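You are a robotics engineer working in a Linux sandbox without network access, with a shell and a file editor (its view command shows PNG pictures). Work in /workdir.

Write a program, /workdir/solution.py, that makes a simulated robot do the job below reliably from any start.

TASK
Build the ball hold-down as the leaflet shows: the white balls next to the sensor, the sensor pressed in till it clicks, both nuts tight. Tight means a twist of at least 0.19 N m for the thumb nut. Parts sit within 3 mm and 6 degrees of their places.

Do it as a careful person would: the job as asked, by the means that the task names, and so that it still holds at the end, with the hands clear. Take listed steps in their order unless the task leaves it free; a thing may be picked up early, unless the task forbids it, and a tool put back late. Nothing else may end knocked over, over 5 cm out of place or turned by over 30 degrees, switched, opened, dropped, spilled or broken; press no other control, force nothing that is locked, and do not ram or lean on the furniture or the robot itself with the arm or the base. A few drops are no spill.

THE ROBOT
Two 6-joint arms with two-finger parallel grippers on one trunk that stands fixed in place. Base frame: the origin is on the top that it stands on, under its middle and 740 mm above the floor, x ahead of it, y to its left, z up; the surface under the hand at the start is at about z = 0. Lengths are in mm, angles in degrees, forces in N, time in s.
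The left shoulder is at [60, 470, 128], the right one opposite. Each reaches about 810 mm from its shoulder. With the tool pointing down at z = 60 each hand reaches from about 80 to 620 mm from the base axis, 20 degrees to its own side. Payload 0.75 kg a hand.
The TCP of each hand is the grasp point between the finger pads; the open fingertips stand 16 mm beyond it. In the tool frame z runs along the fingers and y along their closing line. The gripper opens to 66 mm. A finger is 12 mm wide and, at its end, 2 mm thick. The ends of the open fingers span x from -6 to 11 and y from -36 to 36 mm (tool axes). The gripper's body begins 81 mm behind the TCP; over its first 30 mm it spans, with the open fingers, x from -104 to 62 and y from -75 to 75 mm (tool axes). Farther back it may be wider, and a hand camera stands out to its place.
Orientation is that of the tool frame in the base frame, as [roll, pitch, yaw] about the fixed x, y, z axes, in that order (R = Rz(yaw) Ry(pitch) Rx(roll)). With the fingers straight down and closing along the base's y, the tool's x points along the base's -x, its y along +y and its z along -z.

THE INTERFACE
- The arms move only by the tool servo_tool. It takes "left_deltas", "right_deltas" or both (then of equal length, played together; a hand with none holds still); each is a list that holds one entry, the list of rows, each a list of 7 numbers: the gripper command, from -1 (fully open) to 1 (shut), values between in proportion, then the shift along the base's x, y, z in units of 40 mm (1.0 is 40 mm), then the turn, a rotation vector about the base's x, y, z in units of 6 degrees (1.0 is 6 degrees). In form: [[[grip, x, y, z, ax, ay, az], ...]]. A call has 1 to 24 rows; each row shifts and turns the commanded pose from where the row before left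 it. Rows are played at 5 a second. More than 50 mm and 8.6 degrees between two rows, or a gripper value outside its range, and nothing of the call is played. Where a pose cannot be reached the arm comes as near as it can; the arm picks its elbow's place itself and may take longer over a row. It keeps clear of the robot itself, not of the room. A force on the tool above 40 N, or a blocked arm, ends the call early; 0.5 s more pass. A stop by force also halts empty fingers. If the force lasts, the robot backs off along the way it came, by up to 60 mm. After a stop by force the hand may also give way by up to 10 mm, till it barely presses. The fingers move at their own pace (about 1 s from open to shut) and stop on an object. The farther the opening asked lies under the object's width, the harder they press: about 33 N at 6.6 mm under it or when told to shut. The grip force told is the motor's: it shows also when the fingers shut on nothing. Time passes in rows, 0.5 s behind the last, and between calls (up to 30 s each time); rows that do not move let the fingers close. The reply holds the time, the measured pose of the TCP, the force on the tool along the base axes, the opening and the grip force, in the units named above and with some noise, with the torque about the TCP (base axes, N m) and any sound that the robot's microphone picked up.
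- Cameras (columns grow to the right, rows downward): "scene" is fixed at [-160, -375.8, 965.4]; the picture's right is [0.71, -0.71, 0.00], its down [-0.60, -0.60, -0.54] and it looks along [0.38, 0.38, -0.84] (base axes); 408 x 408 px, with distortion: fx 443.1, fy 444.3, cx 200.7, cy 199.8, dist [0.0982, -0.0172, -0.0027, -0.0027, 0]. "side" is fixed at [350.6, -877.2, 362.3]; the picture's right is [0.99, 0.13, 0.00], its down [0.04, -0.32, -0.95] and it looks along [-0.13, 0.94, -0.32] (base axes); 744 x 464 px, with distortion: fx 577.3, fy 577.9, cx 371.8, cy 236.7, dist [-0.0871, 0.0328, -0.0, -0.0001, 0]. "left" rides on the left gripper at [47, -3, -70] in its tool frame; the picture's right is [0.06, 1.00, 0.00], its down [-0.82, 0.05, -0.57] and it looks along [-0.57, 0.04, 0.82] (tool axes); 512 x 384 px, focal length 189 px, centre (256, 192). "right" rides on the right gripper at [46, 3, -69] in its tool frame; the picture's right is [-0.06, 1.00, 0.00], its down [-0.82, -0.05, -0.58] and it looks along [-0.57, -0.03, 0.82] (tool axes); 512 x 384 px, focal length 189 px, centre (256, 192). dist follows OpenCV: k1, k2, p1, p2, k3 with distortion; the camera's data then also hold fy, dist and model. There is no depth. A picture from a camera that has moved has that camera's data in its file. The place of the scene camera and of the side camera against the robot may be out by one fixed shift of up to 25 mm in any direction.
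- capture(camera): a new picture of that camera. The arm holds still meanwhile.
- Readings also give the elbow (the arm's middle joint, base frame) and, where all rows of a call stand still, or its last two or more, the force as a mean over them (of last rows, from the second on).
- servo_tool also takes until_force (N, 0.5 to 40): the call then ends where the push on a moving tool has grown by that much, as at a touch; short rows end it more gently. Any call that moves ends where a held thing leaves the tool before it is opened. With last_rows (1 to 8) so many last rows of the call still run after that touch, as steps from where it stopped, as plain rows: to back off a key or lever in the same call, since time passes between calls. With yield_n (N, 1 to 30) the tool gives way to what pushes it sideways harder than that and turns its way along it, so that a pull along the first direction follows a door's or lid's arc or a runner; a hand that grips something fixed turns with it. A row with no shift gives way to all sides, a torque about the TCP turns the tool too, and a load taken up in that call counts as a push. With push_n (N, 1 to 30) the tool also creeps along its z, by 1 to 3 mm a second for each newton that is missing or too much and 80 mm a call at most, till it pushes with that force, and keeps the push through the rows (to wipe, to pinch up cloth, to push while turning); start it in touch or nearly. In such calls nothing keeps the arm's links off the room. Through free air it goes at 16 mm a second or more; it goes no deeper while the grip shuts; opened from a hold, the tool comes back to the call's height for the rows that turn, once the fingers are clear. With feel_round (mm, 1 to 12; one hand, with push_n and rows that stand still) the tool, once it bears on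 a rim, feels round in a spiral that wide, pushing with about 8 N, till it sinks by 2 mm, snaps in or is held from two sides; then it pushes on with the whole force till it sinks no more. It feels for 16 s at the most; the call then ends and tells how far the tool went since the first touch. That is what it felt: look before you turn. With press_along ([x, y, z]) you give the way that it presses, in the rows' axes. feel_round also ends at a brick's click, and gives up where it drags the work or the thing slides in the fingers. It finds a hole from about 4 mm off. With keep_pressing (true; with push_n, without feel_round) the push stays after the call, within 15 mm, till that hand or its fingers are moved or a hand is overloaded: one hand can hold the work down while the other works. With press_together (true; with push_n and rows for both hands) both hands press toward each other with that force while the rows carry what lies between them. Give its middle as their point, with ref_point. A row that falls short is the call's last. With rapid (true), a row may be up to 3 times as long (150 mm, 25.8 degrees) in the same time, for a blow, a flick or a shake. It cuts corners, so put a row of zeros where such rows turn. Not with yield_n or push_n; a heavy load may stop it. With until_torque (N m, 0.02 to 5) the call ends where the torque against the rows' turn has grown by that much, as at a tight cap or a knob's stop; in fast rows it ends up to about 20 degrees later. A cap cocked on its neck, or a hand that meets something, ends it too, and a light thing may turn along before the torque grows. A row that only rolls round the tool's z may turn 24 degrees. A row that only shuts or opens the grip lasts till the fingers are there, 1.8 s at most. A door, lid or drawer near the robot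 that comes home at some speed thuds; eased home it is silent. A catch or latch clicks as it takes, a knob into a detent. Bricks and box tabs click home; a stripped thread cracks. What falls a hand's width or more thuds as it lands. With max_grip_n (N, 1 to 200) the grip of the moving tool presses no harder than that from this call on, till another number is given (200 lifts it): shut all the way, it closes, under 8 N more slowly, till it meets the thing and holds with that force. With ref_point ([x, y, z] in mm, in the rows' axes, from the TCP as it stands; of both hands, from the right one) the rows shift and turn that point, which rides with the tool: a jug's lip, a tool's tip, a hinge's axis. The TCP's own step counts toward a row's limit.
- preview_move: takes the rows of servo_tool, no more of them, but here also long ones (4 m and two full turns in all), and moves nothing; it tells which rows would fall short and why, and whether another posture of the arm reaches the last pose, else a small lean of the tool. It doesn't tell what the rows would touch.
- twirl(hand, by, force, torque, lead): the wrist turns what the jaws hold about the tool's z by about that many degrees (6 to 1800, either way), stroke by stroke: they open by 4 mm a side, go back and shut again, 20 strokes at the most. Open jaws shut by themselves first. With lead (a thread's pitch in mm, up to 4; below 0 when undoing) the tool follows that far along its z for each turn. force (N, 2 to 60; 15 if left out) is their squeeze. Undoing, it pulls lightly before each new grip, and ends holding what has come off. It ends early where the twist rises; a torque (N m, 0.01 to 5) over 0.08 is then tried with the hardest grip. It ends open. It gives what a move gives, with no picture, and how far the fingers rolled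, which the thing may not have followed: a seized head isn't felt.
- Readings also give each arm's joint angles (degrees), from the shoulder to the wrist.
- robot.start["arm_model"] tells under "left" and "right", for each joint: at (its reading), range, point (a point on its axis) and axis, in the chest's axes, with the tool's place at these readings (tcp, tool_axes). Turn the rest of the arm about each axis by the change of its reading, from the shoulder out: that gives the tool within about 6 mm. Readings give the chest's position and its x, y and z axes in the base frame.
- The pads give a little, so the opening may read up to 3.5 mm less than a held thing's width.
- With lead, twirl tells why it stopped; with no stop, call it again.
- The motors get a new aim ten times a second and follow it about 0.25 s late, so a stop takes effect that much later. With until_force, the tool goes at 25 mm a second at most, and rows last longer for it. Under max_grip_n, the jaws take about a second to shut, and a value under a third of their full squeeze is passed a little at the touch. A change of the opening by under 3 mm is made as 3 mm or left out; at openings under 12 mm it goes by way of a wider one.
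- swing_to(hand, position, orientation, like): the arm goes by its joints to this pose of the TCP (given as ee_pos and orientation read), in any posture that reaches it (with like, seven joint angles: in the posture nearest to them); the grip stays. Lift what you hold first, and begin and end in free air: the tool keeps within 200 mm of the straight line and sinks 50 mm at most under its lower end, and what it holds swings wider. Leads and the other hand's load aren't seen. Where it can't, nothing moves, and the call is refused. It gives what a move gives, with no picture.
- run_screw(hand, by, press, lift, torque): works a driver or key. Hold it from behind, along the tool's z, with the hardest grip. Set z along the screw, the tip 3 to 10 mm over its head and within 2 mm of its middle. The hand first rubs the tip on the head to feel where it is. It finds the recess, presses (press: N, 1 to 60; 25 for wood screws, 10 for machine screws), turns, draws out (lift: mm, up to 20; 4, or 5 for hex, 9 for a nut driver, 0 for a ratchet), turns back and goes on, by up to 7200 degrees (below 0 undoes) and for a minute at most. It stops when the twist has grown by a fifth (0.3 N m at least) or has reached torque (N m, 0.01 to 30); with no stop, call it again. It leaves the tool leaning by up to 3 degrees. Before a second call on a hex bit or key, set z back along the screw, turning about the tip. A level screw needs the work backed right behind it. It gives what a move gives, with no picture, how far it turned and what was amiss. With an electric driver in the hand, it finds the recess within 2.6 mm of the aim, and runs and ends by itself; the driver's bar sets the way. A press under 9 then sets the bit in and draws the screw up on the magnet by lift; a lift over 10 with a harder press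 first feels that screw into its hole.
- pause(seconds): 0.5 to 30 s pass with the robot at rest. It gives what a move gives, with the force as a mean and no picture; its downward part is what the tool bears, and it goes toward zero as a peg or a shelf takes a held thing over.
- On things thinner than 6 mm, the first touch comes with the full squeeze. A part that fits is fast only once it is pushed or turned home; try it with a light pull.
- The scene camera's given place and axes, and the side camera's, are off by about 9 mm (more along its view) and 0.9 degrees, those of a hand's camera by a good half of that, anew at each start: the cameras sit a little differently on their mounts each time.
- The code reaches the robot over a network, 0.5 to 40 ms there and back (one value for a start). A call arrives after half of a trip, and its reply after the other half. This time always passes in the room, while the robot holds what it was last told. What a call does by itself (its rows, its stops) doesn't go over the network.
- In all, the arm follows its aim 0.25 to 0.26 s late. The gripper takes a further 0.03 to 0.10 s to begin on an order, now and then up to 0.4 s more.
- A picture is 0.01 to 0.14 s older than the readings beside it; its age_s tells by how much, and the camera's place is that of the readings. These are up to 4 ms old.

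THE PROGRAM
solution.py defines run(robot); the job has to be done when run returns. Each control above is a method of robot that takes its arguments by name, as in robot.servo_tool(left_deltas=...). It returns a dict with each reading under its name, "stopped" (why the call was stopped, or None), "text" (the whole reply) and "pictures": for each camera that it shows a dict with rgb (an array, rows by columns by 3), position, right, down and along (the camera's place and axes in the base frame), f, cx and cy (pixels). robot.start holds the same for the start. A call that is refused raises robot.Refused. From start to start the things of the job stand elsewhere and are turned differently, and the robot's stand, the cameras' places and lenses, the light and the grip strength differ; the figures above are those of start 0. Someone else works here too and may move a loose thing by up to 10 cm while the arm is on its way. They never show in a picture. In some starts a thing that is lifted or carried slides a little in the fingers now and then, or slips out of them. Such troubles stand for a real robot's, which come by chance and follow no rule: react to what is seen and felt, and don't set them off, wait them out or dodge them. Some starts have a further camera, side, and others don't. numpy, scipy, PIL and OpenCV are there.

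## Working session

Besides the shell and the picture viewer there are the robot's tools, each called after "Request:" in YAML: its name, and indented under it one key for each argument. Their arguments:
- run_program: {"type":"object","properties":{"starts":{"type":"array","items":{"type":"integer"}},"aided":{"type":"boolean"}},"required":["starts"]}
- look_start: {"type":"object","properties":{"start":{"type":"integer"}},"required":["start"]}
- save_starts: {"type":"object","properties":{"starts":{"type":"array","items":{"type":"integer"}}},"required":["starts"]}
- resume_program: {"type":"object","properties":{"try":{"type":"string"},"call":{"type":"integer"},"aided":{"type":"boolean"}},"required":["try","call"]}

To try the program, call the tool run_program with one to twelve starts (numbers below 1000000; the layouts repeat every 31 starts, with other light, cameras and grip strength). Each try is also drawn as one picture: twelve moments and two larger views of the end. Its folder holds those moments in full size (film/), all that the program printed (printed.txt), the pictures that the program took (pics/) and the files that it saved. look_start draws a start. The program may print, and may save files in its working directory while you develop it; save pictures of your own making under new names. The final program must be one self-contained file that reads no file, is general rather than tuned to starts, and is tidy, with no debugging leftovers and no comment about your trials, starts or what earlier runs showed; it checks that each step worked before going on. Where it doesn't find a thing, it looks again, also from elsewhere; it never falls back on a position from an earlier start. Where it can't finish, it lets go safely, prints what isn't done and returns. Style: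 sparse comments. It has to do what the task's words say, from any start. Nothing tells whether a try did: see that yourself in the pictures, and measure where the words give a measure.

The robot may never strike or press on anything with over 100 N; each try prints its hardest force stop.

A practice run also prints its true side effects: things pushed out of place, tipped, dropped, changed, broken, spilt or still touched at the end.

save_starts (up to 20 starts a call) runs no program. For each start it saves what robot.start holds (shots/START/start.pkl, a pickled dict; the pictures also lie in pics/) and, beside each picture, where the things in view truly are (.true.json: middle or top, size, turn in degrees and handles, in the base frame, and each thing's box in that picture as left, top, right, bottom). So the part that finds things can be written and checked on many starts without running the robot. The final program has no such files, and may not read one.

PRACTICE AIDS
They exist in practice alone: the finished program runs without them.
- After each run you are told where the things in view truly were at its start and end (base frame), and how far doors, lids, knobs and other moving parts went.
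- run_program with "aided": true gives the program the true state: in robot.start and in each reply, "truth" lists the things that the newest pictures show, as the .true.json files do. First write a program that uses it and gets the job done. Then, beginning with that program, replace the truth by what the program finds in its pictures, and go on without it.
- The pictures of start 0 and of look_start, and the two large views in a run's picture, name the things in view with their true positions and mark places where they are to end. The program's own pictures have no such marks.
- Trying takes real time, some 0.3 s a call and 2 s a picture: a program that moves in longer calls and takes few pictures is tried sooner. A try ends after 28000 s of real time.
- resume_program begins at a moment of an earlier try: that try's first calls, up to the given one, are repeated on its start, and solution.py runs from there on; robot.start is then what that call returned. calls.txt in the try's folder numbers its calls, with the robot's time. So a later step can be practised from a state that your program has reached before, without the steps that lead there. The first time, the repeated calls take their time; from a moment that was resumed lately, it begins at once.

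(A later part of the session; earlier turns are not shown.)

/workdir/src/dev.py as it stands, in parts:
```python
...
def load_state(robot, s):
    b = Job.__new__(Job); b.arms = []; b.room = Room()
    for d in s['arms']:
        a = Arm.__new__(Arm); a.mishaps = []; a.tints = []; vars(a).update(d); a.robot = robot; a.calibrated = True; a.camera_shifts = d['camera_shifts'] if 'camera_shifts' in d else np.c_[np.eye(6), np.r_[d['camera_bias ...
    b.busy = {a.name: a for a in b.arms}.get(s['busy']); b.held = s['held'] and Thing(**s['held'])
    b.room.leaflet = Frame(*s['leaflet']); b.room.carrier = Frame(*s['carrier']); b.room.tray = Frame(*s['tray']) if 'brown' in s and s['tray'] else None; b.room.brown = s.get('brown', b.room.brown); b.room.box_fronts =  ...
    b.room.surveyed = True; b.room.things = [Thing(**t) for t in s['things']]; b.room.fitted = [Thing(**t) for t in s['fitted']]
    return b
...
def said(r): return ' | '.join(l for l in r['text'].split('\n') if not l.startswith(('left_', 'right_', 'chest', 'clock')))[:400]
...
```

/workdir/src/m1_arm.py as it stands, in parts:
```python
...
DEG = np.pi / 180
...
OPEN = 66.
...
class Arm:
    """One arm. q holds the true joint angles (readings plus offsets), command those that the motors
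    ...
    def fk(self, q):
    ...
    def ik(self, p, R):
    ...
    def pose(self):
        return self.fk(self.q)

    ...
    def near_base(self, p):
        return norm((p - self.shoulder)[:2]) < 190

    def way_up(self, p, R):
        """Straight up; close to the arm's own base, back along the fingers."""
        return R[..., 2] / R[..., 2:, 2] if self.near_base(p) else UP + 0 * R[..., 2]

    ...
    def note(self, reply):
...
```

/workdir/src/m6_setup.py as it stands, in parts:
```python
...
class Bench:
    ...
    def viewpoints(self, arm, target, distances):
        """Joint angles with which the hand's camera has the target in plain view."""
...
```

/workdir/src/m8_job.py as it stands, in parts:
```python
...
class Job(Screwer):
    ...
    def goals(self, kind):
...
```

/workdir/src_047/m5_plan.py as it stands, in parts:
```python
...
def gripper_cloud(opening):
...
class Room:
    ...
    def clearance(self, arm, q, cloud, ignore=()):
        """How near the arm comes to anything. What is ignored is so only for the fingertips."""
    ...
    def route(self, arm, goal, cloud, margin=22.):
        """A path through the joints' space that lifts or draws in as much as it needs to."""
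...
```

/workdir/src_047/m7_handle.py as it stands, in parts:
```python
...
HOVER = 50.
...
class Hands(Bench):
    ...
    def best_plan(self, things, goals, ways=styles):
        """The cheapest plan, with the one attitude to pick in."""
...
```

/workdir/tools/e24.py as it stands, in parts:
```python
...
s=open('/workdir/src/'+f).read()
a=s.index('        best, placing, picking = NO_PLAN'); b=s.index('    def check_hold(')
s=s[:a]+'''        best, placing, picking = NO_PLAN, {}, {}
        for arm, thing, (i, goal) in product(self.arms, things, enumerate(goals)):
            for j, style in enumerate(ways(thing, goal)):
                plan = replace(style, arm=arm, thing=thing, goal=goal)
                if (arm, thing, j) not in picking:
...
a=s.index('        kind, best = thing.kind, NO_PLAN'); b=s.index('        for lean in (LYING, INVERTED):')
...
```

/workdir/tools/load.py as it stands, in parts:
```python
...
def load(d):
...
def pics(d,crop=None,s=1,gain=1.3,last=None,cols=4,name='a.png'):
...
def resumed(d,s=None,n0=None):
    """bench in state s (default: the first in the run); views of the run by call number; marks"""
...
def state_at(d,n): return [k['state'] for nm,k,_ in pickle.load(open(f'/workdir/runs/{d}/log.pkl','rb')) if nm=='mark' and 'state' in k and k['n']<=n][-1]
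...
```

```bash
cd /workdir/tools; cp -r ../src ../src_050; grep -E "TROUBLE|relay|examined" ../runs/050_start232/log.txt | cut -c1-220; timeout 100 python - <<'E'
from load import *
d='050_start232'
b=resumed(d)
T=[m['n'] for m in b.marks if m['tag']=='trouble']; print(T)
for n in range(T[0]-2,216):
    if n not in b.replies: break
    nm,k,rep=b.replies[n]
    if nm=='servo_tool':
        h='left' if 'left_deltas' in k else 'right'; a=b.arms[h=='right']; a.note(rep); p,R=a.pose()
        print(n,h[0],len(k[h+'_deltas'][0]),np.round(p),np.round(a.q/DEG),rep['stopped'] or '',said(rep)[:150] if 'reach' in rep['text'] else '')
E
```

```text
  139 TROUBLE the cup is not where it was seen left [ 18.7 283.3  73.8] 65.9 None
  151 examined cup [  2.3 299.2  17. ] None 
  156 TROUBLE the left arm was stopped on its way left [-92.9 359.5 104.1] 65.9 None
  162 TROUBLE no clear way for the left arm left [280.5 -25.9 173.1] 65.9 None
  168 TROUBLE no clear way for the left arm left [280.  -25.1 171.4] 65.9 None
  174 TROUBLE no clear way for the left arm left [280.3 -27.2 174.2] 65.9 None
  180 TROUBLE no clear way for the left arm left [281.1 -25.2 171.3] 65.9 None
  186 TROUBLE no clear way for the left arm left [281.8 -26.5 172.4] 65.9 None
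  192 TROUBLE no clear way for the left arm left [281.5 -27.5 172.7] 65.9 None
  198 TROUBLE no clear way for the left arm left [282.4 -26.8 172.5] 65.9 None
  204 TROUBLE no clear way for the left arm left [282.2 -24.9 171.3] 65.9 None
  210 TROUBLE no clear way for the left arm left [280.4 -27.3 174.5] 65.9 None
[139, 156, 162, 168, 174, 180, 186, 192, 198, 204, 210]
137 l 24 [ 19. 274.  77.] [-101.  -14.  136.   -1.   69.   -4.]  
138 l 2 [ 19. 283.  74.] [-102.  -15.  138.   -0.   69.   -2.]  
140 l 4 [ 20. 283. 100.] [-102.  -18.  135.   -1.   75.   -2.]  
141 l 1 [ 20. 283. 101.] [-102.  -18.  135.   -1.   75.   -2.]  
142 l 5 [  8. 273. 165.] [-105.  -32.  132.    0.   76.   -3.]  
144 l 16 [275. -28. 175.] [-67.  36.  46.  -0.  92.  -1.]  
146 l 20 [-34. 276. 112.] [-139.  -12.  132.   25.   79.  -96.]  
148 l 23 [-54. 269.  97.] [-120.   -1.  121.    0.   84.   52.]  
150 l 9 [ 13. 280. 116.] [-79. -17. 135. -25.  80.  94.]  
152 l 23 [-85. 347. 107.] [-165.  -16.  137.   24.   80.  -98.]  
154 l 24 [-90. 360. 104.] [-162.  -14.  134.   17.   81.  -36.]  left hand out of reach, approached as far as the arm can: row 11 (row 11: the arm would meet the robot's body; short by 2.0 mm and 6.0 degrees) | left
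155 l 17 [-91. 359. 104.] [-162.  -14.  134.   17.   81.  -35.]  left hand out of reach, approached as far as the arm can: row 2 (row 2: the arm would meet the robot's body; short by 2.0 mm and 6.0 degrees) | left j
156 l 17 [-93. 360. 104.] [-161.  -14.  134.   17.   81.  -31.]  left hand out of reach, approached as far as the arm can: row 2 (row 2: the arm would meet the robot's body; short by 1.0 mm and 6.0 degrees) | left j
157 l 2 [-93. 359. 104.] [-161.  -14.  134.   16.   81.  -31.]  
158 l 1 [-93. 359. 104.] [-161.  -14.  134.   16.   81.  -31.]  
159 l 7 [-111.  357.  167.] [-147.  -32.  131.    1.   76.   -3.]  
161 l 23 [281. -26. 173.] [-66.  38.  44.  -0.  94.  -0.]  
163 l 2 [282. -26. 173.] [-66.  38.  44.  -0.  94.  -0.]  
164 l 1 [282. -26. 173.] [-66.  38.  44.  -0.  94.  -0.]  
165 l 2 [279. -44. 164.] [-67.  42.  37.   0.  95.  -1.]  
167 l 3 [280. -25. 171.] [-66.  37.  46.   0.  92.  -1.]  
169 l 2 [279. -24. 172.] [-66.  36.  47.   0.  92.  -1.]  
170 l 1 [279. -24. 172.] [-66.  36.  47.   0.  92.  -1.]  
171 l 3 [278. -41. 168.] [-67.  41.  38.   0.  95.  -1.]  
173 l 2 [280. -27. 174.] [-66.  37.  44.   0.  93.  -1.]  
175 l 2 [281. -28. 175.] [-66.  38.  44.   0.  94.  -1.]  
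176 l 1 [281. -28. 175.] [-66.  38.  44.   0.  94.  -1.]  
177 l 3 [277. -44. 167.] [-67.  42.  37.   0.  96.  -1.]  
179 l 3 [281. -25. 171.] [-66.  37.  46.  -0.  92.  -1.]  
181 l 2 [281. -25. 172.] [-66.  37.  46.  -0.  92.  -1.]  
182 l 1 [281. -25. 172.] [-66.  37.  46.  -0.  92.  -1.]  
183 l 2 [276. -41. 168.] [-67.  41.  39.   0.  95.  -1.]  
185 l 2 [282. -26. 172.] [-66.  37.  45.  -0.  93.  -1.]  
187 l 2 [282. -27. 173.] [-66.  37.  45.   0.  93.  -1.]  
188 l 1 [282. -27. 173.] [-66.  37.  44.   0.  93.  -1.]  
189 l 2 [278. -44. 166.] [-67.  42.  37.   0.  95.  -1.]  
191 l 3 [281. -27. 173.] [-66.  38.  44.  -0.  93.  -1.]  
193 l 2 [281. -28. 173.] [-66.  38.  44.  -0.  93.  -1.]  
194 l 1 [281. -28. 173.] [-66.  38.  44.  -0.  93.  -1.]  
195 l 2 [278. -42. 165.] [-67.  42.  38.   0.  95.  -1.]  
197 l 3 [282. -27. 173.] [-66.  37.  45.  -0.  93.  -1.]  
199 l 2 [283. -28. 174.] [-66.  37.  44.  -0.  93.  -1.]  
200 l 1 [283. -28. 174.] [-66.  37.  44.  -0.  93.  -1.]  
201 l 2 [279. -43. 167.] [-67.  42.  37.   0.  96.  -1.]  
203 l 2 [282. -25. 171.] [-66.  37.  46.   0.  93.  -1.]  
205 l 2 [282. -24. 172.] [-66.  37.  46.   0.  92.  -1.]  
206 l 1 [282. -24. 172.] [-66.  37.  46.   0.  92.  -1.]  
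207 l 2 [279. -40. 168.] [-67.  41.  39.  -0.  95.  -1.]  
209 l 2 [280. -27. 174.] [-66.  37.  44.   0.  93.  -1.]  
211 l 2 [282. -28. 175.] [-66.  38.  43.   0.  94.  -1.]  
212 l 1 [282. -28. 175.] [-66.  38.  43.   0.  94.  -1.]  
213 l 18 [272. 451. 261.] [ -5. -27. 110.   0.  97.  85.]  
214 l 2 [270. 451. 260.] [ -5. -28. 110.   0.  97.  85.]  
215 r 2 [ 269. -451.  260.] [  5. -28. 111.  -0.  97. -84.]  
```

View /workdir/runs/050_start232/film.png

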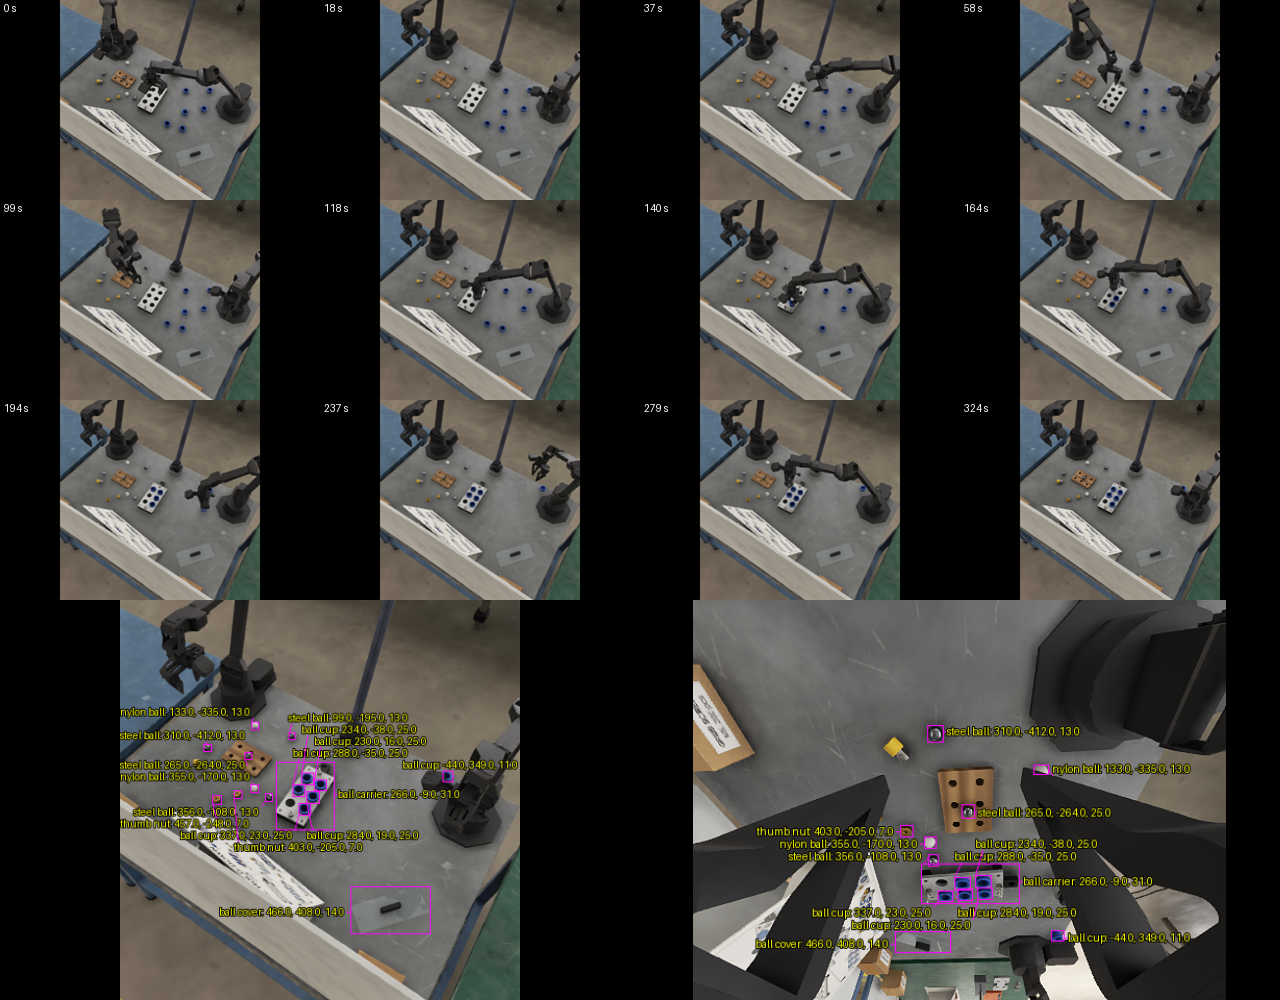

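```bash
cd /workdir/tools; timeout 60 python - <<'E'
import cv2,numpy as np
im=cv2.imread('/workdir/runs/050_start218/film.png')[600:]
import glob
f=sorted(glob.glob('/workdir/runs/050_start218/pics/*_*.png'),key=lambda s:int(s.split('/')[-1].split('_')[0]))
L=[l for l in open('/workdir/runs/050_start218/log.txt') if 'balls' in l]; print(L)
import pickle
log=pickle.load(open('/workdir/runs/050_start218/log.pkl','rb'))
n=[k['n'] for nm,k,_ in log if nm=='mark' and k.get('kind')=='the white balls'][0]
i=0; pics=[]
for nm,k,rep in log:
    if nm in('start','mark'): continue
    i+=1
    if nm=='capture' and i>=n: pics.append((i,cv2.imdecode(list(rep['pictures'].values())[0]['rgb'],1)[:,:,::-1]))
sel=[pics[0],pics[-3]]
cv2.imwrite('/workdir/v/b.png',np.hstack([p for _,p in sel])); print([i for i,_ in sel])
E
```

```text
['  220 the steel balls \n', '  259 the white balls \n']
[259, 677]
```

View /workdir/v/b.png

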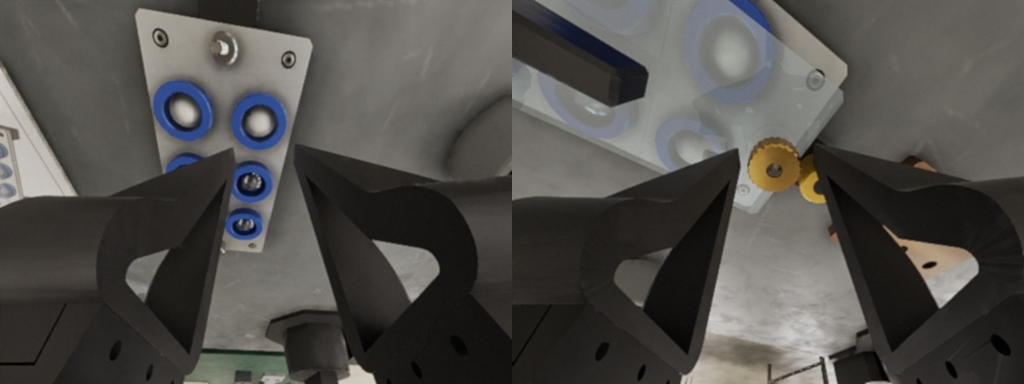

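```bash
cd /workdir/tools; sed -n 1,60p plan.py | cut -c1-200; cat > r1.py <<'E'
from load import *
d='050_start232'
b=load_state(None,state_at(d,163)); arm=b.arms[0]
for t in b.room.things:
    if t.kind=='cup': print(t.p,t.doubtful,t.stray,t.trust)
t=[t for t in b.room.things if t.kind=='cup'][0]
q=b.viewpoints(arm,t.p,[170]); cloud=gripper_cloud(OPEN); bad=0
for g in q:
    try: b.room.route(arm,g,cloud); ok=True
    except Trouble: ok=False
    bad+=not ok
    if not ok: print(np.round(g/DEG),np.round(arm.fk(g)[0]),arm.near_base(arm.fk(g)[0]),round(float(b.room.clearance(arm,g,cloud))))
print(len(q),bad,sum(arm.near_base(arm.fk(g)[0]) for g in q))
Arm.meets_itself=lambda s,p:False
t.doubtful=False
p=b.best_plan([t],b.goals('cup')); print(p.cost,p.arm and p.arm.name)
if p.arm:
    g=arm.ik(t.p-p.picks@p.seat+HOVER*arm.way_up(t.p,p.picks),p.picks); print(np.round(g/DEG))
    try: b.room.route(arm,g,cloud); print('route ok')
    except Trouble as e: print(e)
E
timeout 100 python r1.py
```

```text
from load import *
import sys,collections
NM={'ball cup':'cup','steel ball':'steel','nylon ball':'white','thumb nut':'nut','ball cover':'cover'}
Arm.meets_itself=lambda a,q:False
class Sim(Job):
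    def travel(s,arm,goal,load=None):
        if s.busy not in (None,arm): s.travel(s.busy,s.home(s.busy))
        s.busy=arm; c=gripper_cloud(arm.opening); s.room.route(arm,goal,c if load is None else np.vstack([c,load])); arm.q=arm.meant=goal
    def overlook(s,*a): raise DeadEnd('no plan')
    def pick(s,plan):
        arm,t,R=plan.arm,plan.thing,plan.picks; arm.opening=OPEN; s.picks+=1
        s.travel(arm,arm.ik(t.p-R@plan.seat+HOVER*arm.way_up(t.p,R),R)); s.room.forget(t); s.held,s.plan=Thing(t.kind,plan.seat,R.T@t.R),plan; arm.opening=0; arm.width=plan.span
        s.tilts.append((t.kind,round(np.arccos(-R[2,2])/DEG))); return True
    def set_down(s,plan):
        R=s.carry(plan); t=Thing(s.held.kind,plan.goal.p,R@s.held.R,trust=2); t.R=leaning(t.yaw,plan.goal.lean); s.room.things.append(t); s.held=None
def states():
    f='/workdir/v/states.pkl'; S=pickle.load(open(f,'rb')) if os.path.exists(f) else {}
    for d in runs('0'):
        n=int(d.split('start')[1].split('_')[0])%31
        if n in S or not(int(d[:3])>=32 or d[:3]=='008'): continue
        if d[:3]=='008':
            r=calibrated(d); b=Job.__new__(Job); b.arms=list(r.arms.values()); b.busy=b.arms[1]; b.room=room=Room(); room.carrier=toward_bracket(r.found,r.views); room.leaflet=spot_leaflet(r.views,r.f
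        else:
            try: b=resumed(d)
            except Exception: continue
            room=b.room; room.things=[]; V=list(b.V.values())[:22]
        for v in V: room.follow_tray(v)
        for v in V: room.update(v)
        S[n]=dump_state(b); pickle.dump(S,open(f,'wb'))
    return S
def simulate(st,seed,kinds=PLACES):
    b=load_state(None,pickle.loads(pickle.dumps(st))); b.__class__=Sim; b.picks=0; b.tilts=[]; rng=np.random.default_rng(seed)
    for a in b.arms: a.q=a.meant=b.home(a)
    if seed:
        for t in b.room.things:
            if t.kind in('sensor','nut','cover') or rng.random()<.3:
                for _ in range(30):
                    o=Thing(t.kind,t.p+at(rng.normal(0,45,2).clip(-75,75),0),turn(2,rng.uniform(0,6.3))@t.R)
                    if t.kind in BALLS: o.p[2]=12.5
                    if all(b.room.distance(at(p,8)[None],(t,'table'))>r+15 for p,r,_ in o.posts()): t.p,t.R=o.p,o.R; break
    for kind in PLACES:
        while b.vacant(kind):
            if kind not in kinds:
                b.room.things=[t for t in b.room.things if t.kind!=kind]; b.room.fitted.append(Thing(kind,np.array(b.vacant(kind)[0]),np.eye(3))); continue
            try:
                plan=b.fetch(kind,b.goals(kind)); b.carry(plan); b.held=None; b.room.fitted.append(Thing(kind,np.array(plan.goal.place),np.eye(3)))
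            except Trouble as e:
                return b,'%s %s leaflet %s'%(e,[(t.p.round().tolist(),b.room.leaflet.local(t.p).round().tolist()[:2],round(t.yaw/DEG)) for t in b.room.things if t.kind==kind][:2],(b.room.leaflet.origi
    sw=[max(np.ptp(b.sweep(a,at(p,52)))/DEG for a in b.arms) for p in b.room.carrier.world(STUDS)]
    return b,'ok sweeps %s'%np.round(sw)
if __name__=='__main__':
    for n,st in sorted(states().items()):
        for seed in eval(sys.argv[1]):
            t=time.time(); b,r=simulate(st,seed and seed*100+n,sys.argv[2].split(',') if len(sys.argv)>2 else PLACES)
            if not seed or not r.startswith('ok'): print(n,seed,b.picks,'%.0fs'%(time.time()-t),r,flush=True)
[-46.92 352.44  17.  ] True False 1
[-158.  -11.  131.    6.   82.   65.] [-103.  380.   98.] True 56
[-158.  -18.  136.    9.   75.   31.] [-104.  374.   99.] True 52
[-165.  -16.  136.   24.   80.  -97.] [-87. 347. 110.] False 48
25 3 4
16.955074256397847 left
[-132.  -19.  141.   -0.   70.   -2.]
route ok
```

```bash
cd /workdir; cat build.sh; cat tools/ed.py; wc -l src/*.py; cat src/m7_handle.py
```

```text
#!/bin/bash
# usage: build.sh [tail files]; no args = final program (lines ending in #dev are dropped)
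cd /workdir/src
if [ $# = 0 ]; then cat m[0-9]_*.py | grep -v '#dev$' > ../solution.py; else cat m[0-9]_*.py dev.py "$@" > ../solution.py; fi
python -m py_compile ../solution.py && wc -l ../solution.py
def sub(f,a,b):
    f='/workdir/src/'+f; s=open(f).read(); assert s.count(a)==1,(f,a,s.count(a)); open(f,'w').write(s.replace(a,b))
     3 src/ck.py
    47 src/dev.py
   314 src/m1_arm.py
   315 src/m2_view.py
   330 src/m3_parts.py
   138 src/m4_stray.py
   222 src/m5_plan.py
   126 src/m6_setup.py
   389 src/m7_handle.py
   393 src/m8_job.py
     0 src/x0.py
    18 src/x1.py
    34 src/x2.py
    36 src/x3.py
    49 src/x4.py
    34 src/x5.py
    57 src/x6.py
    17 src/x7.py
    15 src/x8.py
     2 src/x9.py
  2539 total

# ---------------------------------------------------------------- picking up and putting down

YAWS = np.arange(-180, 180, 10) * DEG
BOTH_WAYS = np.array([0, np.pi])
STEEP_TILTS = np.array([-45, -40, -35, -20, 0, 20, 40, 45, 50, 55]) * DEG
HOVER = 50.
TIPS_BELOW = {"cup": 5.5, "steel": 6., "white": 6., "nut": 3., "sensor": 5., "cover": 8.}


@dataclass
class Goal:
    """Where a part's origin is to go, and the yaws and the lean that it is to have there."""
    p: np.ndarray
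    ignore: tuple
    yaws: np.ndarray = None
    tilts: tuple = (0, 10, 20, 30, -12, -22, -32)
    lean: float = 0.
    place: np.ndarray = None
    hover: float = HOVER
    cost: float = 0.


@dataclass
class Plan:
    """A way to carry a part: its seat in the hand, the span that is gripped, the attitudes for picking and placing."""
    seat: np.ndarray = None
    span: float = None
    picks: np.ndarray = None
    places: np.ndarray = None
    rough: bool = False
    cost: float = 0.
    arm: Arm = None
    thing: Thing = None
    goal: Goal = None

    @property
    def gripped(self):
        return self.arm.width > 8 if self.rough else self.arm.holds(self.span)


NO_PLAN = Plan(cost=np.inf)


def cost_of(plan):
    return plan.cost


def seat_for(kind, tilt, lean=0.):
    """Where in the tool's frame a part's origin is gripped."""
    below, sine = min(5., rest_height(kind, lean) - 2) if lean else TIPS_BELOW[kind], np.sin(tilt)
    return np.array([2.5 + 4 * sine, 0, FINGERTIP - (below - (5.5 - 4 * abs(sine)) * abs(sine)) / np.cos(tilt)])


def fan(yaws, tilts):
    return attitude(*lattice(np.atleast_1d(yaws), np.atleast_1d(tilts)).T)


def on_table(kind, spot, lean=0., yaws=None):
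    return Goal(at(spot, rest_height(kind, lean)), ("table",), yaws, lean=lean)


def styles(thing, goal):
    """The ways to carry a part to a goal."""
    kind, span, yaws = thing.kind, WIDTH[thing.kind], YAWS if goal.yaws is None else goal.yaws
    if kind in BALLS:
        tilts = np.array([0, 15, 30, 42, -15, -30]) * DEG
        yield Plan(seat_for(kind, 0.), span, fan(YAWS[::2], tilts), fan(YAWS[::2], tilts[:-1]))
    elif thing.upright and not goal.lean:
        for tilt in np.array(goal.tilts) * DEG:
            picks = thing.yaw + BOTH_WAYS if kind == "cover" else YAWS
            yield Plan(seat_for(kind, tilt), span, fan(picks, tilt), fan(yaws, tilt))
    else:
        spins = thing.R @ turn(2, YAWS) @ thing.R.T
        for way, tilt in lattice(BOTH_WAYS, STEEP_TILTS):
            after = tilt - np.cos(way) * (thing.lean - goal.lean)
            if -51 * DEG < after < 56 * DEG:
                lower = min((tilt, thing.lean), (after, goal.lean), key=lambda end: rest_height(kind, end[1]))
                picks = spins @ attitude(thing.yaw + way, tilt)
                yield Plan(seat_for(kind, *lower), span, picks, fan(yaws + way, after))


def rough_styles(thing, _):
    """Ways to draw a part out of a tight place, whichever way round the fingers meet it."""
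    for yaw, tilt, shift in lattice(YAWS, np.array([0, 10, 22, 38, 52, -10, -25]) * DEG, [0, 3.5, -3.5]):
        across = BULK[thing.kind] @ thing.R.T @ attitude(yaw)[:, 1]
        span = WIDTH[thing.kind] if thing.upright else np.ptp(across)
        seat = seat_for(thing.kind, tilt, thing.lean) - [0, (across.min() + across.max()) / 2, 0]
        yield Plan(seat + shift * attitude(0., tilt)[0], span, fan(yaw, tilt), fan(YAWS[::3], tilt), rough=True)


class Hands(Bench):
    """Carries parts about. held is the part in the busy arm's hand, with its pose in the tool's frame."""
    held = plan = None

    def stance(self, arm, p, attitudes, seat, opening, ignore, hover=HOVER):
        """The cost and the attitude of the best way to have the seat at p."""
        heights = np.array([hover, 12, 0])[:, None, None] * arm.way_up(p, attitudes)
        q = arm.ik(p - attitudes @ seat + heights, np.broadcast_to(attitudes, (3,) + attitudes.shape))
        possible = arm.allowed(q).all(0)
        if not possible.any():
            return np.inf, None
        q, attitudes = q[:, possible], attitudes[possible]
        clear = self.room.clearance(arm, q, gripper_cloud(opening), ignore).min(0)
        tilt = np.arccos(np.clip(-attitudes[:, 2, 2], -1, 1)) / DEG
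        stretch = np.maximum(50 - (q[1, :, 2] - arm.crank) / DEG, 0)
        cost = .15 * tilt + 30 / np.maximum(clear, .1) + .4 * stretch + 2 * abs(q[2, :, 3]) + .6 * abs(q[2, :, 5]) ** 2
        cost += sum(10 * (abs(q[2] - bad).max(-1) < 15 * DEG) for bad in arm.mishaps)
        for i in np.argsort(cost):
            if clear[i] >= 1 and not arm.meets_itself(q[:, i]):
                return cost[i], attitudes[i]
        return np.inf, None

    def pick_stance(self, plan):
        """Also gives how wide to open the fingers."""
        thing = plan.thing
        ignore = [thing, "table"]
        if thing.kind in BALLS and thing.p[2] > 18:
            ignore.append("tray")
        if thing.stray:
            ignore.append("leaflet")
        for spare, risk in ((13, 0), (7, 30)):
            cost, R = self.stance(plan.arm, thing.p, plan.picks, plan.seat, plan.span + spare, ignore)
            if R is not None:
                break
        return cost + risk, R, plan.span + spare

    def place_stance(self, plan, seat):
        return self.stance(plan.arm, plan.goal.p, plan.places, seat, plan.span + 7, plan.goal.ignore, plan.goal.hover)

    def best_plan(self, things, goals, ways=styles):
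        """The cheapest plan, with the one attitude to pick in."""
        best, placing, picking = NO_PLAN, {}, {}
        for arm, thing, (i, goal) in product(self.arms, things, enumerate(goals)):
            for j, style in enumerate(ways(thing, goal)):
                plan = replace(style, arm=arm, thing=thing, goal=goal)
                if (arm, thing, j) not in picking:
                    picking[arm, thing, j] = self.pick_stance(plan)
                cost, R, _ = picking[arm, thing, j]
                cost += goal.cost + 2 * (arm is not self.busy) + 3 * (thing.trust < 2)
                if cost < best.cost:
                    key = arm, i, j, (thing.kind == "cover" or not thing.upright) and thing
                    if key not in placing:
                        placing[key] = self.place_stance(plan, plan.seat)[0]
                    best = min(best, replace(plan, cost=cost + placing[key], picks=R), key=cost_of)
        return best

    def check_hold(self):
        if not self.plan.gripped:
            raise Trouble("the %s is not in the hand" % NAMES[self.held.kind])

    def inspect_hold(self, view):
        """Measures how the part sits between the fingers."""
        p, R = view.tool
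        held = Thing(self.held.kind, p + R @ self.held.p, R @ self.held.R)
        end_on = held.kind == "cup" and (view.C - held.p) @ held.R[:, 2] > np.cos(21 * DEG) * norm(view.C - held.p)

        def refit(slide, pivot, play):
            start = Thing(held.kind, held.p + slide * R[:, 2], exp_rot(pivot * DEG * R[:, 1]) @ held.R)
            return fit_thing(view, start, lambda x: (start.p + R @ x[:3], exp_rot(R @ x[3:]) @ start.R),
                             [2.5, 1, 1.5, .004, play, .01], (10, 6, 3, 2, 1.5))

        thing, fit = refit(0, 0, .004 if end_on else .08)
        mark("hand", x=fit.x, support=fit.support, held=vars(self.held))  #dev
        if fit.support < .65:
            thing, fit = max((refit(*start, .08) for start in product((0, 6), (0, -20, 20, -40, 40))),
                             key=lambda found: found[0].score)
            log("refit", fit.support, (thing.p - held.p) @ R, np.arccos(thing.R[2, 2]) / DEG, truths(held.kind))  #dev
        if fit.support < .6:
            raise Trouble("the %s is not seen between the fingers" % NAMES[held.kind])
        self.held = Thing(held.kind, (thing.p - p) @ R, R.T @ thing.R)
        if thing.R[2, 2] < np.cos(18 * DEG):
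            raise Trouble("the %s has turned between the fingers" % NAMES[held.kind])
        if held.kind == "nut" and self.held.p[2] > FINGERTIP + 1:
            raise Trouble("the nut hangs by its edge")

    def righted(self, R, share=1.):
        """The attitude near R in which the held part stands straight, or that share of the way there."""
        axis = R @ self.held.R[:, 2]
        return R @ turn(1, share * np.arctan2((np.cross(axis, UP) * R[..., 1]).sum(-1), axis[..., 2]))

    def sight(self, arm, q, thing):
        """A close picture of a loose part, and the part as that shows it."""
        expected = thing.p
        view = self.look_from(arm, q)
        self.room.update(view)
        if thing.stray:
            close = fit_stray([Patch(view, thing.kind, thing.p, self.room.others(thing))], thing, True)[0]
            alike = True
        else:
            close = fit_standing(view, thing, (8, 5, 3, 2, 1.5), 4.)[0]
            alike = looks_like(view, close) and not (thing.kind == "nut" and collar_shows(view, close))
        mark("close", kind=thing.kind, upright=thing.upright, p=close.p, was=thing.p, support=close.score)  #dev
        if close.score > .5 and alike and norm((close.p - expected)[:2]) < 20:
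            return view, close
        if norm(thing.p - expected) < 5:
            self.room.forget(thing)
            self.room.things += [replace(thing, doubtful=True)] * (thing.kind in DRUMS)
        raise Trouble("the %s is not where it was seen" % NAMES[thing.kind])

    def pinpoint(self, arm, q, thing):
        """Measures a part from q. A ball, on the table or the tray, takes two pictures to tell which."""
        rolled = [q + np.eye(6)[5] * angle for angle in (-1.1, 1.1) if thing.kind in BALLS]
        rolled = [r for r in rolled if arm.allowed(r) and self.room.clearance(arm, r, gripper_cloud(OPEN)) > 12
                  and not arm.meets_itself([r])]
        sights = [self.sight(arm, pose, thing) for pose in sorted(rolled, key=lambda r: abs(r[5] - arm.q[5]))[:1] + [q]]

        def doubt(z):
            spots = [view.ground(view.project(close.p), z) for view, close in sights]
            return norm(spots[0] - spots[-1]) + .2 * abs(z - sights[-1][1].p[2])

        low = rest_height(thing.kind, thing.lean)
        view, close = sights[-1]
        mark("level", kind=thing.kind, doubts=[doubt(low), doubt(ON_TRAY)], count=len(sights))  #dev
        if thing.kind in BALLS:
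            level = min(low, ON_TRAY, key=doubt)
        elif thing.stray:
            level = np.clip(close.p[2], thing.p[2] - 1, thing.p[2] + 1.5)
        else:
            level = low + TRAY_TOP * self.room.on_tray(view.ground(view.project(close.p), low + TRAY_TOP))
        thing.p, thing.R = view.ground(view.project(close.p), level), close.R

    def examine(self, thing):
        """Finds out how a doubtful part lies, from three sides that have a free line of sight."""
        choices = {arm: self.viewpoints(arm, thing.p, [170]) for arm in self.arms}
        if max(map(len, choices.values())) < 3:
            choices = {arm: self.viewpoints(arm, thing.p, [230, 290]) for arm in self.arms}
        arm = max(self.arms, key=lambda arm: len(choices[arm]) * (1 + (arm is self.busy)))
        q, chosen, arm.opening, found = choices[arm], [], OPEN, None
        self.room.things = [other for other in self.room.things
                            if other is thing or not other.doubtful or norm(other.p - thing.p) > 32]
        if len(q):
            p, R = arm.fk(q)
            ways = p + R @ arm.mount[0] - thing.p
            ways /= norm(ways)[:, None]
            free = self.room.distance(thing.p + np.arange(15, 90, 10)[:, None] * ways[:, None], (thing, "table"))
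            for _ in range(3):
                spread = norm(ways[:, None] - (ways[chosen] if chosen else ways.mean(0))).min(1)
                chosen.append(np.argmax(spread * np.clip(free / 10, .2, 1)))
            views = [self.look_from(arm, q[i]) for i in sorted(chosen, key=lambda i: q[i, 5])]
            found = find_stray(views, thing.kind, thing.p, self.room.others(thing))
        self.room.forget(thing)
        if found:
            self.room.admit(found)
        log("examined", thing.kind, thing.p, found and (found.p, round(found.lean / DEG), round(found.yaw / DEG)), truths(thing.kind))  #dev

    def clear_doubts(self, kind):
        for thing in list(self.room.things):
            if thing.kind == kind and thing.doubtful and thing in self.room.things:
                self.examine(thing)

    def pick(self, plan):
        """Looks at the part from above, then takes it. Gives False if what it sees calls for a new plan."""
        arm, thing, R, name = plan.arm, plan.thing, plan.picks, NAMES[plan.thing.kind]
        arm.opening, planned = OPEN, replace(thing)
        arm.mishaps.append(arm.ik(thing.p - R @ plan.seat, R))
        self.pinpoint(arm, arm.ik(thing.p - R @ plan.seat + HOVER * arm.way_up(thing.p, R), R), thing)
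        turned = wrap(thing.yaw - planned.yaw)
        turned = wrap(2 * turned) / 2 if thing.kind == "cover" else turned * (not thing.upright)
        R = turn(2, turned) @ R
        cost, _, opening = self.pick_stance(replace(plan, picks=R[None]))
        if abs(turned) > 25 * DEG or thing.upright != planned.upright or not np.isfinite(cost):
            return False
        p, up, arm.opening = thing.p - R @ plan.seat, arm.way_up(thing.p, R), opening
        arm.reach(p + (max(top for *_, top in thing.posts()) - thing.p[2] + 12) * up, R, 3.)
        thing.doubtful = thing.kind in DRUMS
        if not arm.reach(p, R, 1.8):
            raise Trouble("the fingers did not get down to the %s" % name)
        there, axes = arm.pose()
        arm.grip(0.)
        if not plan.gripped:
            arm.grip(opening)
            raise Trouble("the fingers missed the %s" % name)
        arm.mishaps.pop()
        self.room.forget(thing)
        x, _, z = (thing.p - there) @ axes
        self.held, self.plan = Thing(thing.kind, np.array([x, plan.seat[1], z]), axes.T @ thing.R), plan
        arm.line(p + HOVER * up, R)
        self.check_hold()
        return True

    def carry(self, plan):
        """Brings the held part over its goal, and gives the tool's attitude for it."""
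        arm, held = plan.arm, self.held
        cost, R = self.place_stance(plan, held.p)
        if not np.isfinite(cost):
            raise Trouble("there is no room to put the %s down" % NAMES[held.kind])
        self.travel(arm, arm.ik(plan.goal.p - R @ held.p + plan.goal.hover * UP, R), held.world(BULK[held.kind]))
        self.check_hold()
        return R

    def let_go(self, spare=7., lift=HOVER):
        self.busy.grip(max(self.busy.width, self.plan.span) + spare)
        self.held = None
        self.lift(self.busy, lift)

    def set_down(self, plan):
        arm, R = plan.arm, self.carry(plan)
        p = plan.goal.p - R @ self.held.p
        arm.reach(p + 9 * UP, R, 3.)
        arm.line(p - 4 * UP, R, 5., touching=True)
        thing = Thing(self.held.kind, plan.goal.p, R @ self.held.R, trust=2)
        thing.R = leaning(thing.yaw, plan.goal.lean)
        steady = thing.upright or (thing.kind == "sensor" and plan.goal.lean == LYING)
        thing.doubtful = thing.kind in DRUMS and (plan.rough or not steady)
        self.let_go(14.)
        self.room.things.append(thing)
        return thing

    def empty_hand(self):
        """Raises the busy hand, and stands what it still holds on a free spot of the table."""
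        arm, plan = self.busy, self.plan
        if not (self.held or arm.opening):
            arm.grip(arm.width + 10)
        self.lift(arm, max(0., 100 - arm.pose()[0][2]))
        if self.held:
            arm.grip(0.)
        if self.held and plan.gripped:
            kind = self.held.kind
            shares = [0.] if plan.goal.lean or kind in BALLS else [1., .6, .3, 0.]
            for share, spot in product(shares, self.free_spots(kind, arm.pose()[0])):
                aside = replace(plan, goal=on_table(kind, spot, plan.goal.lean),
                                places=self.righted(plan.places, share))
                if np.isfinite(self.place_stance(aside, self.held.p)[0]):
                    self.set_down(aside).doubtful = kind in DRUMS
                    return
            raise Trouble("there is no free spot for the %s" % NAMES[kind])
        self.held = None
        arm.grip(OPEN)

    def free_spots(self, kind, near, ignore=None):
        """Places with room for a part, the roomiest and nearest first."""
        X = lattice(np.arange(110, 471, 30), np.arange(-420, 421, 30), [HEIGHT[kind]])
        X = X[[not any(arm.near_base(p) for arm in self.arms) for p in X]]
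        room = self.room.distance(X[:, None] * [1, 1, 0] + 8 * UP, (ignore, "table"))
        wanted = 120 if kind == "cover" else 42
        cost = norm(X - near) / 60 + 300 / np.maximum(room - wanted + 12, 1)
        return X[room > wanted][np.argsort(cost[room > wanted])]

    def staging(self, thing, goals):
        """A plan that puts a part down where, or turned so that, it can be taken to one of the goals.

        Failing that, one that turns it part of the way, or just moves it to where there is more room.
        """
        kind, best = thing.kind, NO_PLAN
        on_the_way = self.free_spots(kind, (thing.p + 2 * goals[0].p) / 3, thing)
        for first in range(0, 60, 6):
            stands = [replace(on_table(kind, spot, 0., yaw + BOTH_WAYS if kind == "cover" else None),
                              cost=self.best_plan([Thing(kind, spot, turn(2, yaw), trust=2)], goals).cost)
                      for spot in on_the_way[first:first + 6] for yaw in (YAWS[18::3] if kind == "cover" else [0.])]
            best = self.best_plan([thing], stands)
            if best.arm:
                return best
        spots = self.free_spots(kind, thing.p, thing)
        if not thing.upright:
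            best = self.best_plan([thing], [on_table(kind, spot) for spot in spots[:16]])
        for lean in (LYING, INVERTED):
            if not best.arm and thing.lean > lean - 64 * DEG:
                sideways = np.array([-115, 115]) * DEG
                yaws = [self.arms[int(spot[1] < 0)].bearing(spot) + sideways for spot in spots[:8]]
                best = self.best_plan([thing], [on_table(kind, spot, lean, ways) for spot, ways in zip(spots, yaws)])
        if not best.arm and kind != "cover":
            best = self.best_plan([thing], [on_table(kind, spot, thing.lean) for spot in spots[:4]], rough_styles)
        return best

    def fetch(self, kind, goals):
        """Ends with a part of this kind in a hand that can take it to one of the goals. Gives that plan."""
        for _ in range(8):
            self.clear_doubts(kind)
            things = [thing for thing in self.room.things if thing.kind == kind]
            things = [thing for thing in things if thing.stray][:1] or things
            if not things:
                raise DeadEnd("no %s is in sight" % NAMES[kind])
            aims = [replace(goal, ignore=goal.ignore + (things[0],) * things[0].stray) for goal in goals]
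            plan = self.best_plan([thing for thing in things if thing.upright], aims)
            if plan.arm:
                if self.pick(plan):
                    return plan
                continue
            plan = min((self.staging(thing, aims) for thing in things), key=cost_of)
            if not plan.arm:
                for thing in things:
                    self.room.update(self.overlook(thing.p, 180.))
                    thing.doubtful = thing.stray
                break
            log("relay", kind, plan.arm.name, plan.thing.p, plan.goal.p, plan.goal.lean / DEG)  #dev
            if self.pick(plan):
                self.set_down(plan)
        raise DeadEnd("the %s cannot be brought to its place" % NAMES[kind])
```

```bash
cd /workdir; cat src/m6_setup.py; cat tools/r1.py
```

```text
# ---------------------------------------------------------------- getting to know the place

SEARCH_SPOTS = lattice([80, 240, 400, 560], np.linspace(-475, 475, 6), [0])


class Bench:
    """The two arms and what they have seen."""

    def __init__(self, robot):
        self.arms = [Arm(robot, "left"), Arm(robot, "right")]
        self.room = Room()
        self.busy = None

    def home(self, arm):
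        p = np.array([270., 450 * arm.side, 260.])
        return arm.ik(p, attitude(-arm.side * np.pi / 2))

    def travel(self, arm, goal, load=None):
        if self.busy not in (None, arm):
            self.travel(self.busy, self.home(self.busy))
        self.busy = arm
        cloud = gripper_cloud(arm.opening)
        cloud = cloud if load is None else np.vstack([cloud, load])
        for _ in range(3):
            if arm.follow(arm.paced(self.room.route(arm, goal, cloud))):
                return
            if load is not None:
                break
        raise Trouble("the %s arm was stopped on its way" % arm.name)

    def lift(self, arm, height):
        p, R = arm.pose()
        for share in (1., .6, .3):
            if arm.allowed(arm.ik(p + share * height * UP, R)):
                return arm.line(p + share * height * UP, R)

    def look_from(self, arm, q):
        self.travel(arm, q)
        return arm.capture()

    def survey(self, arm, x):
        views = []
        for y in (450, 310, 170, 40):
            q = arm.ik(np.array([x, y * arm.side, 260.]), attitude(-arm.side * np.pi / 2))
            if arm.allowed(q):
                views.append(self.look_from(arm, q))
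        return views

    def viewpoints(self, arm, target, distances):
        """Joint angles with which the hand's camera has the target in plain view."""
        yaw, tilt, side, distance = lattice(np.arange(-90, 91, 30), [-15, 5, 25], [-18, 0, 18], distances).T
        R = attitude(arm.bearing(target) + yaw * DEG, tilt * DEG, side * DEG)
        offset = arm.mount[0] + distance[:, None] * [-.12, 0, 1]
        q = arm.ik(target - np.einsum("nij,nj->ni", R, offset), R)
        q = q[arm.allowed(q)]
        return q[self.room.clearance(arm, q, gripper_cloud(OPEN)) > 45] if len(q) else q

    def varied_views(self, arm, target, count):
        q, chosen = self.viewpoints(arm, target, [200, 290]), []
        while len(chosen) < min(count, len(q)):
            spread = norm((q[:, None] - np.array(chosen or [q.mean(0)])) * [1, 2, 1.5, 1.5, 1.5, .6])
            chosen.append(q[spread.min(1).argmax()])
        return [self.look_from(arm, q) for q in sorted(chosen, key=lambda q: q[5] * arm.side)]

    def overlook(self, target, distance, roll=0.):
        """A picture of the target from as straight above as may be; failing that, from where the hand is."""
        choices = []
        for arm in self.arms:
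            for q in self.viewpoints(arm, target, [distance]):
                tilt = np.arccos(-arm.fk(q)[1][2, 2])
                choices.append((tilt + .15 * abs(q[5] - roll) + .25 * (arm is not self.busy), arm, q))
        if not choices:
            return self.busy.capture()
        _, arm, q = min(choices, key=lambda choice: choice[0])
        arm.opening = OPEN
        return self.look_from(arm, q)

    def find_carrier_again(self):
        """Gives a picture of the carrier from above."""
        for distance, roll in ((220., 0.), (220., .5), (290., 1.), (290., -1.), (220., -.5)):
            before = self.room.carrier.origin
            view = self.overlook(before, distance, roll)
            if self.room.follow_carrier(view, reach=160.) and norm(self.room.carrier.origin - before) < 20:
                return view
        raise Trouble("the carrier is not in sight")

    def get_bearings(self, x, tolerance):
        """Looks over the table and calibrates both arms on the carrier. Gives the pictures, if they agree."""
        left, right = self.arms
        self.travel(left, self.home(left))
        views = self.survey(right, x) + self.survey(left, x)
        score, carrier = max(map(spot_plate, views), key=lambda found: found[0])
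        if score < .1:
            return None
        self.room.carrier = carrier
        foot = max(self.room.leaflet.origin[0], carrier.world(rectangle(106, 53))[:, 0].max() + 20)
        self.room.leaflet = Frame(np.array([foot, 0., 0.]))
        for arm in self.arms:
            views += self.varied_views(arm, carrier.origin, 7)
        frames = [spot_plate(view)[1] for view in views]
        sightings = [frame and plate_sighting(view, frame.facing(carrier.yaw)) for view, frame in zip(views, frames)]
        sightings = [sighting for sighting in sightings if sighting]
        if min(sum(sighting[0].arm is arm for sighting in sightings) for arm in self.arms) < 3:
            return None
        corrections, self.room.carrier, misfit = calibrate(self.arms, sightings, carrier)
        log("cal", len(misfit), np.percentile(misfit, [50, 85, 100]))  #dev
        if np.percentile(misfit, 85) > tolerance:
            return None
        for arm, correction in zip(self.arms, corrections):
            arm.recalibrate(correction)
        return views

    def set_up(self):
        views = self.get_bearings(270., 3.) or self.get_bearings(230., 3.5) or self.get_bearings(290., 5.)
        if not views:
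            raise Trouble("the carrier is not seen well enough")
        for view in views:
            view.place()
        self.room.carrier = toward_bracket(self.room.carrier, views)
        self.room.leaflet = spot_leaflet(views, self.room.carrier) or self.room.leaflet
        for view in views:
            self.room.follow_tray(view)
        for view in views:
            self.room.update(view)
        self.room.surveyed = True
from load import *
d='050_start232'
b=load_state(None,state_at(d,163)); arm=b.arms[0]
for t in b.room.things:
    if t.kind=='cup': print(t.p,t.doubtful,t.stray,t.trust)
t=[t for t in b.room.things if t.kind=='cup'][0]
q=b.viewpoints(arm,t.p,[170]); cloud=gripper_cloud(OPEN); bad=0
for g in q:
    try: b.room.route(arm,g,cloud); ok=True
    except Trouble: ok=False
    bad+=not ok
    if not ok: print(np.round(g/DEG),np.round(arm.fk(g)[0]),arm.near_base(arm.fk(g)[0]),round(float(b.room.clearance(arm,g,cloud))))
print(len(q),bad,sum(arm.near_base(arm.fk(g)[0]) for g in q))
Arm.meets_itself=lambda s,p:False
t.doubtful=False
p=b.best_plan([t],b.goals('cup')); print(p.cost,p.arm and p.arm.name)
if p.arm:
    g=arm.ik(t.p-p.picks@p.seat+HOVER*arm.way_up(t.p,p.picks),p.picks); print(np.round(g/DEG))
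    try: b.room.route(arm,g,cloud); print('route ok')
    except Trouble as e: print(e)
```

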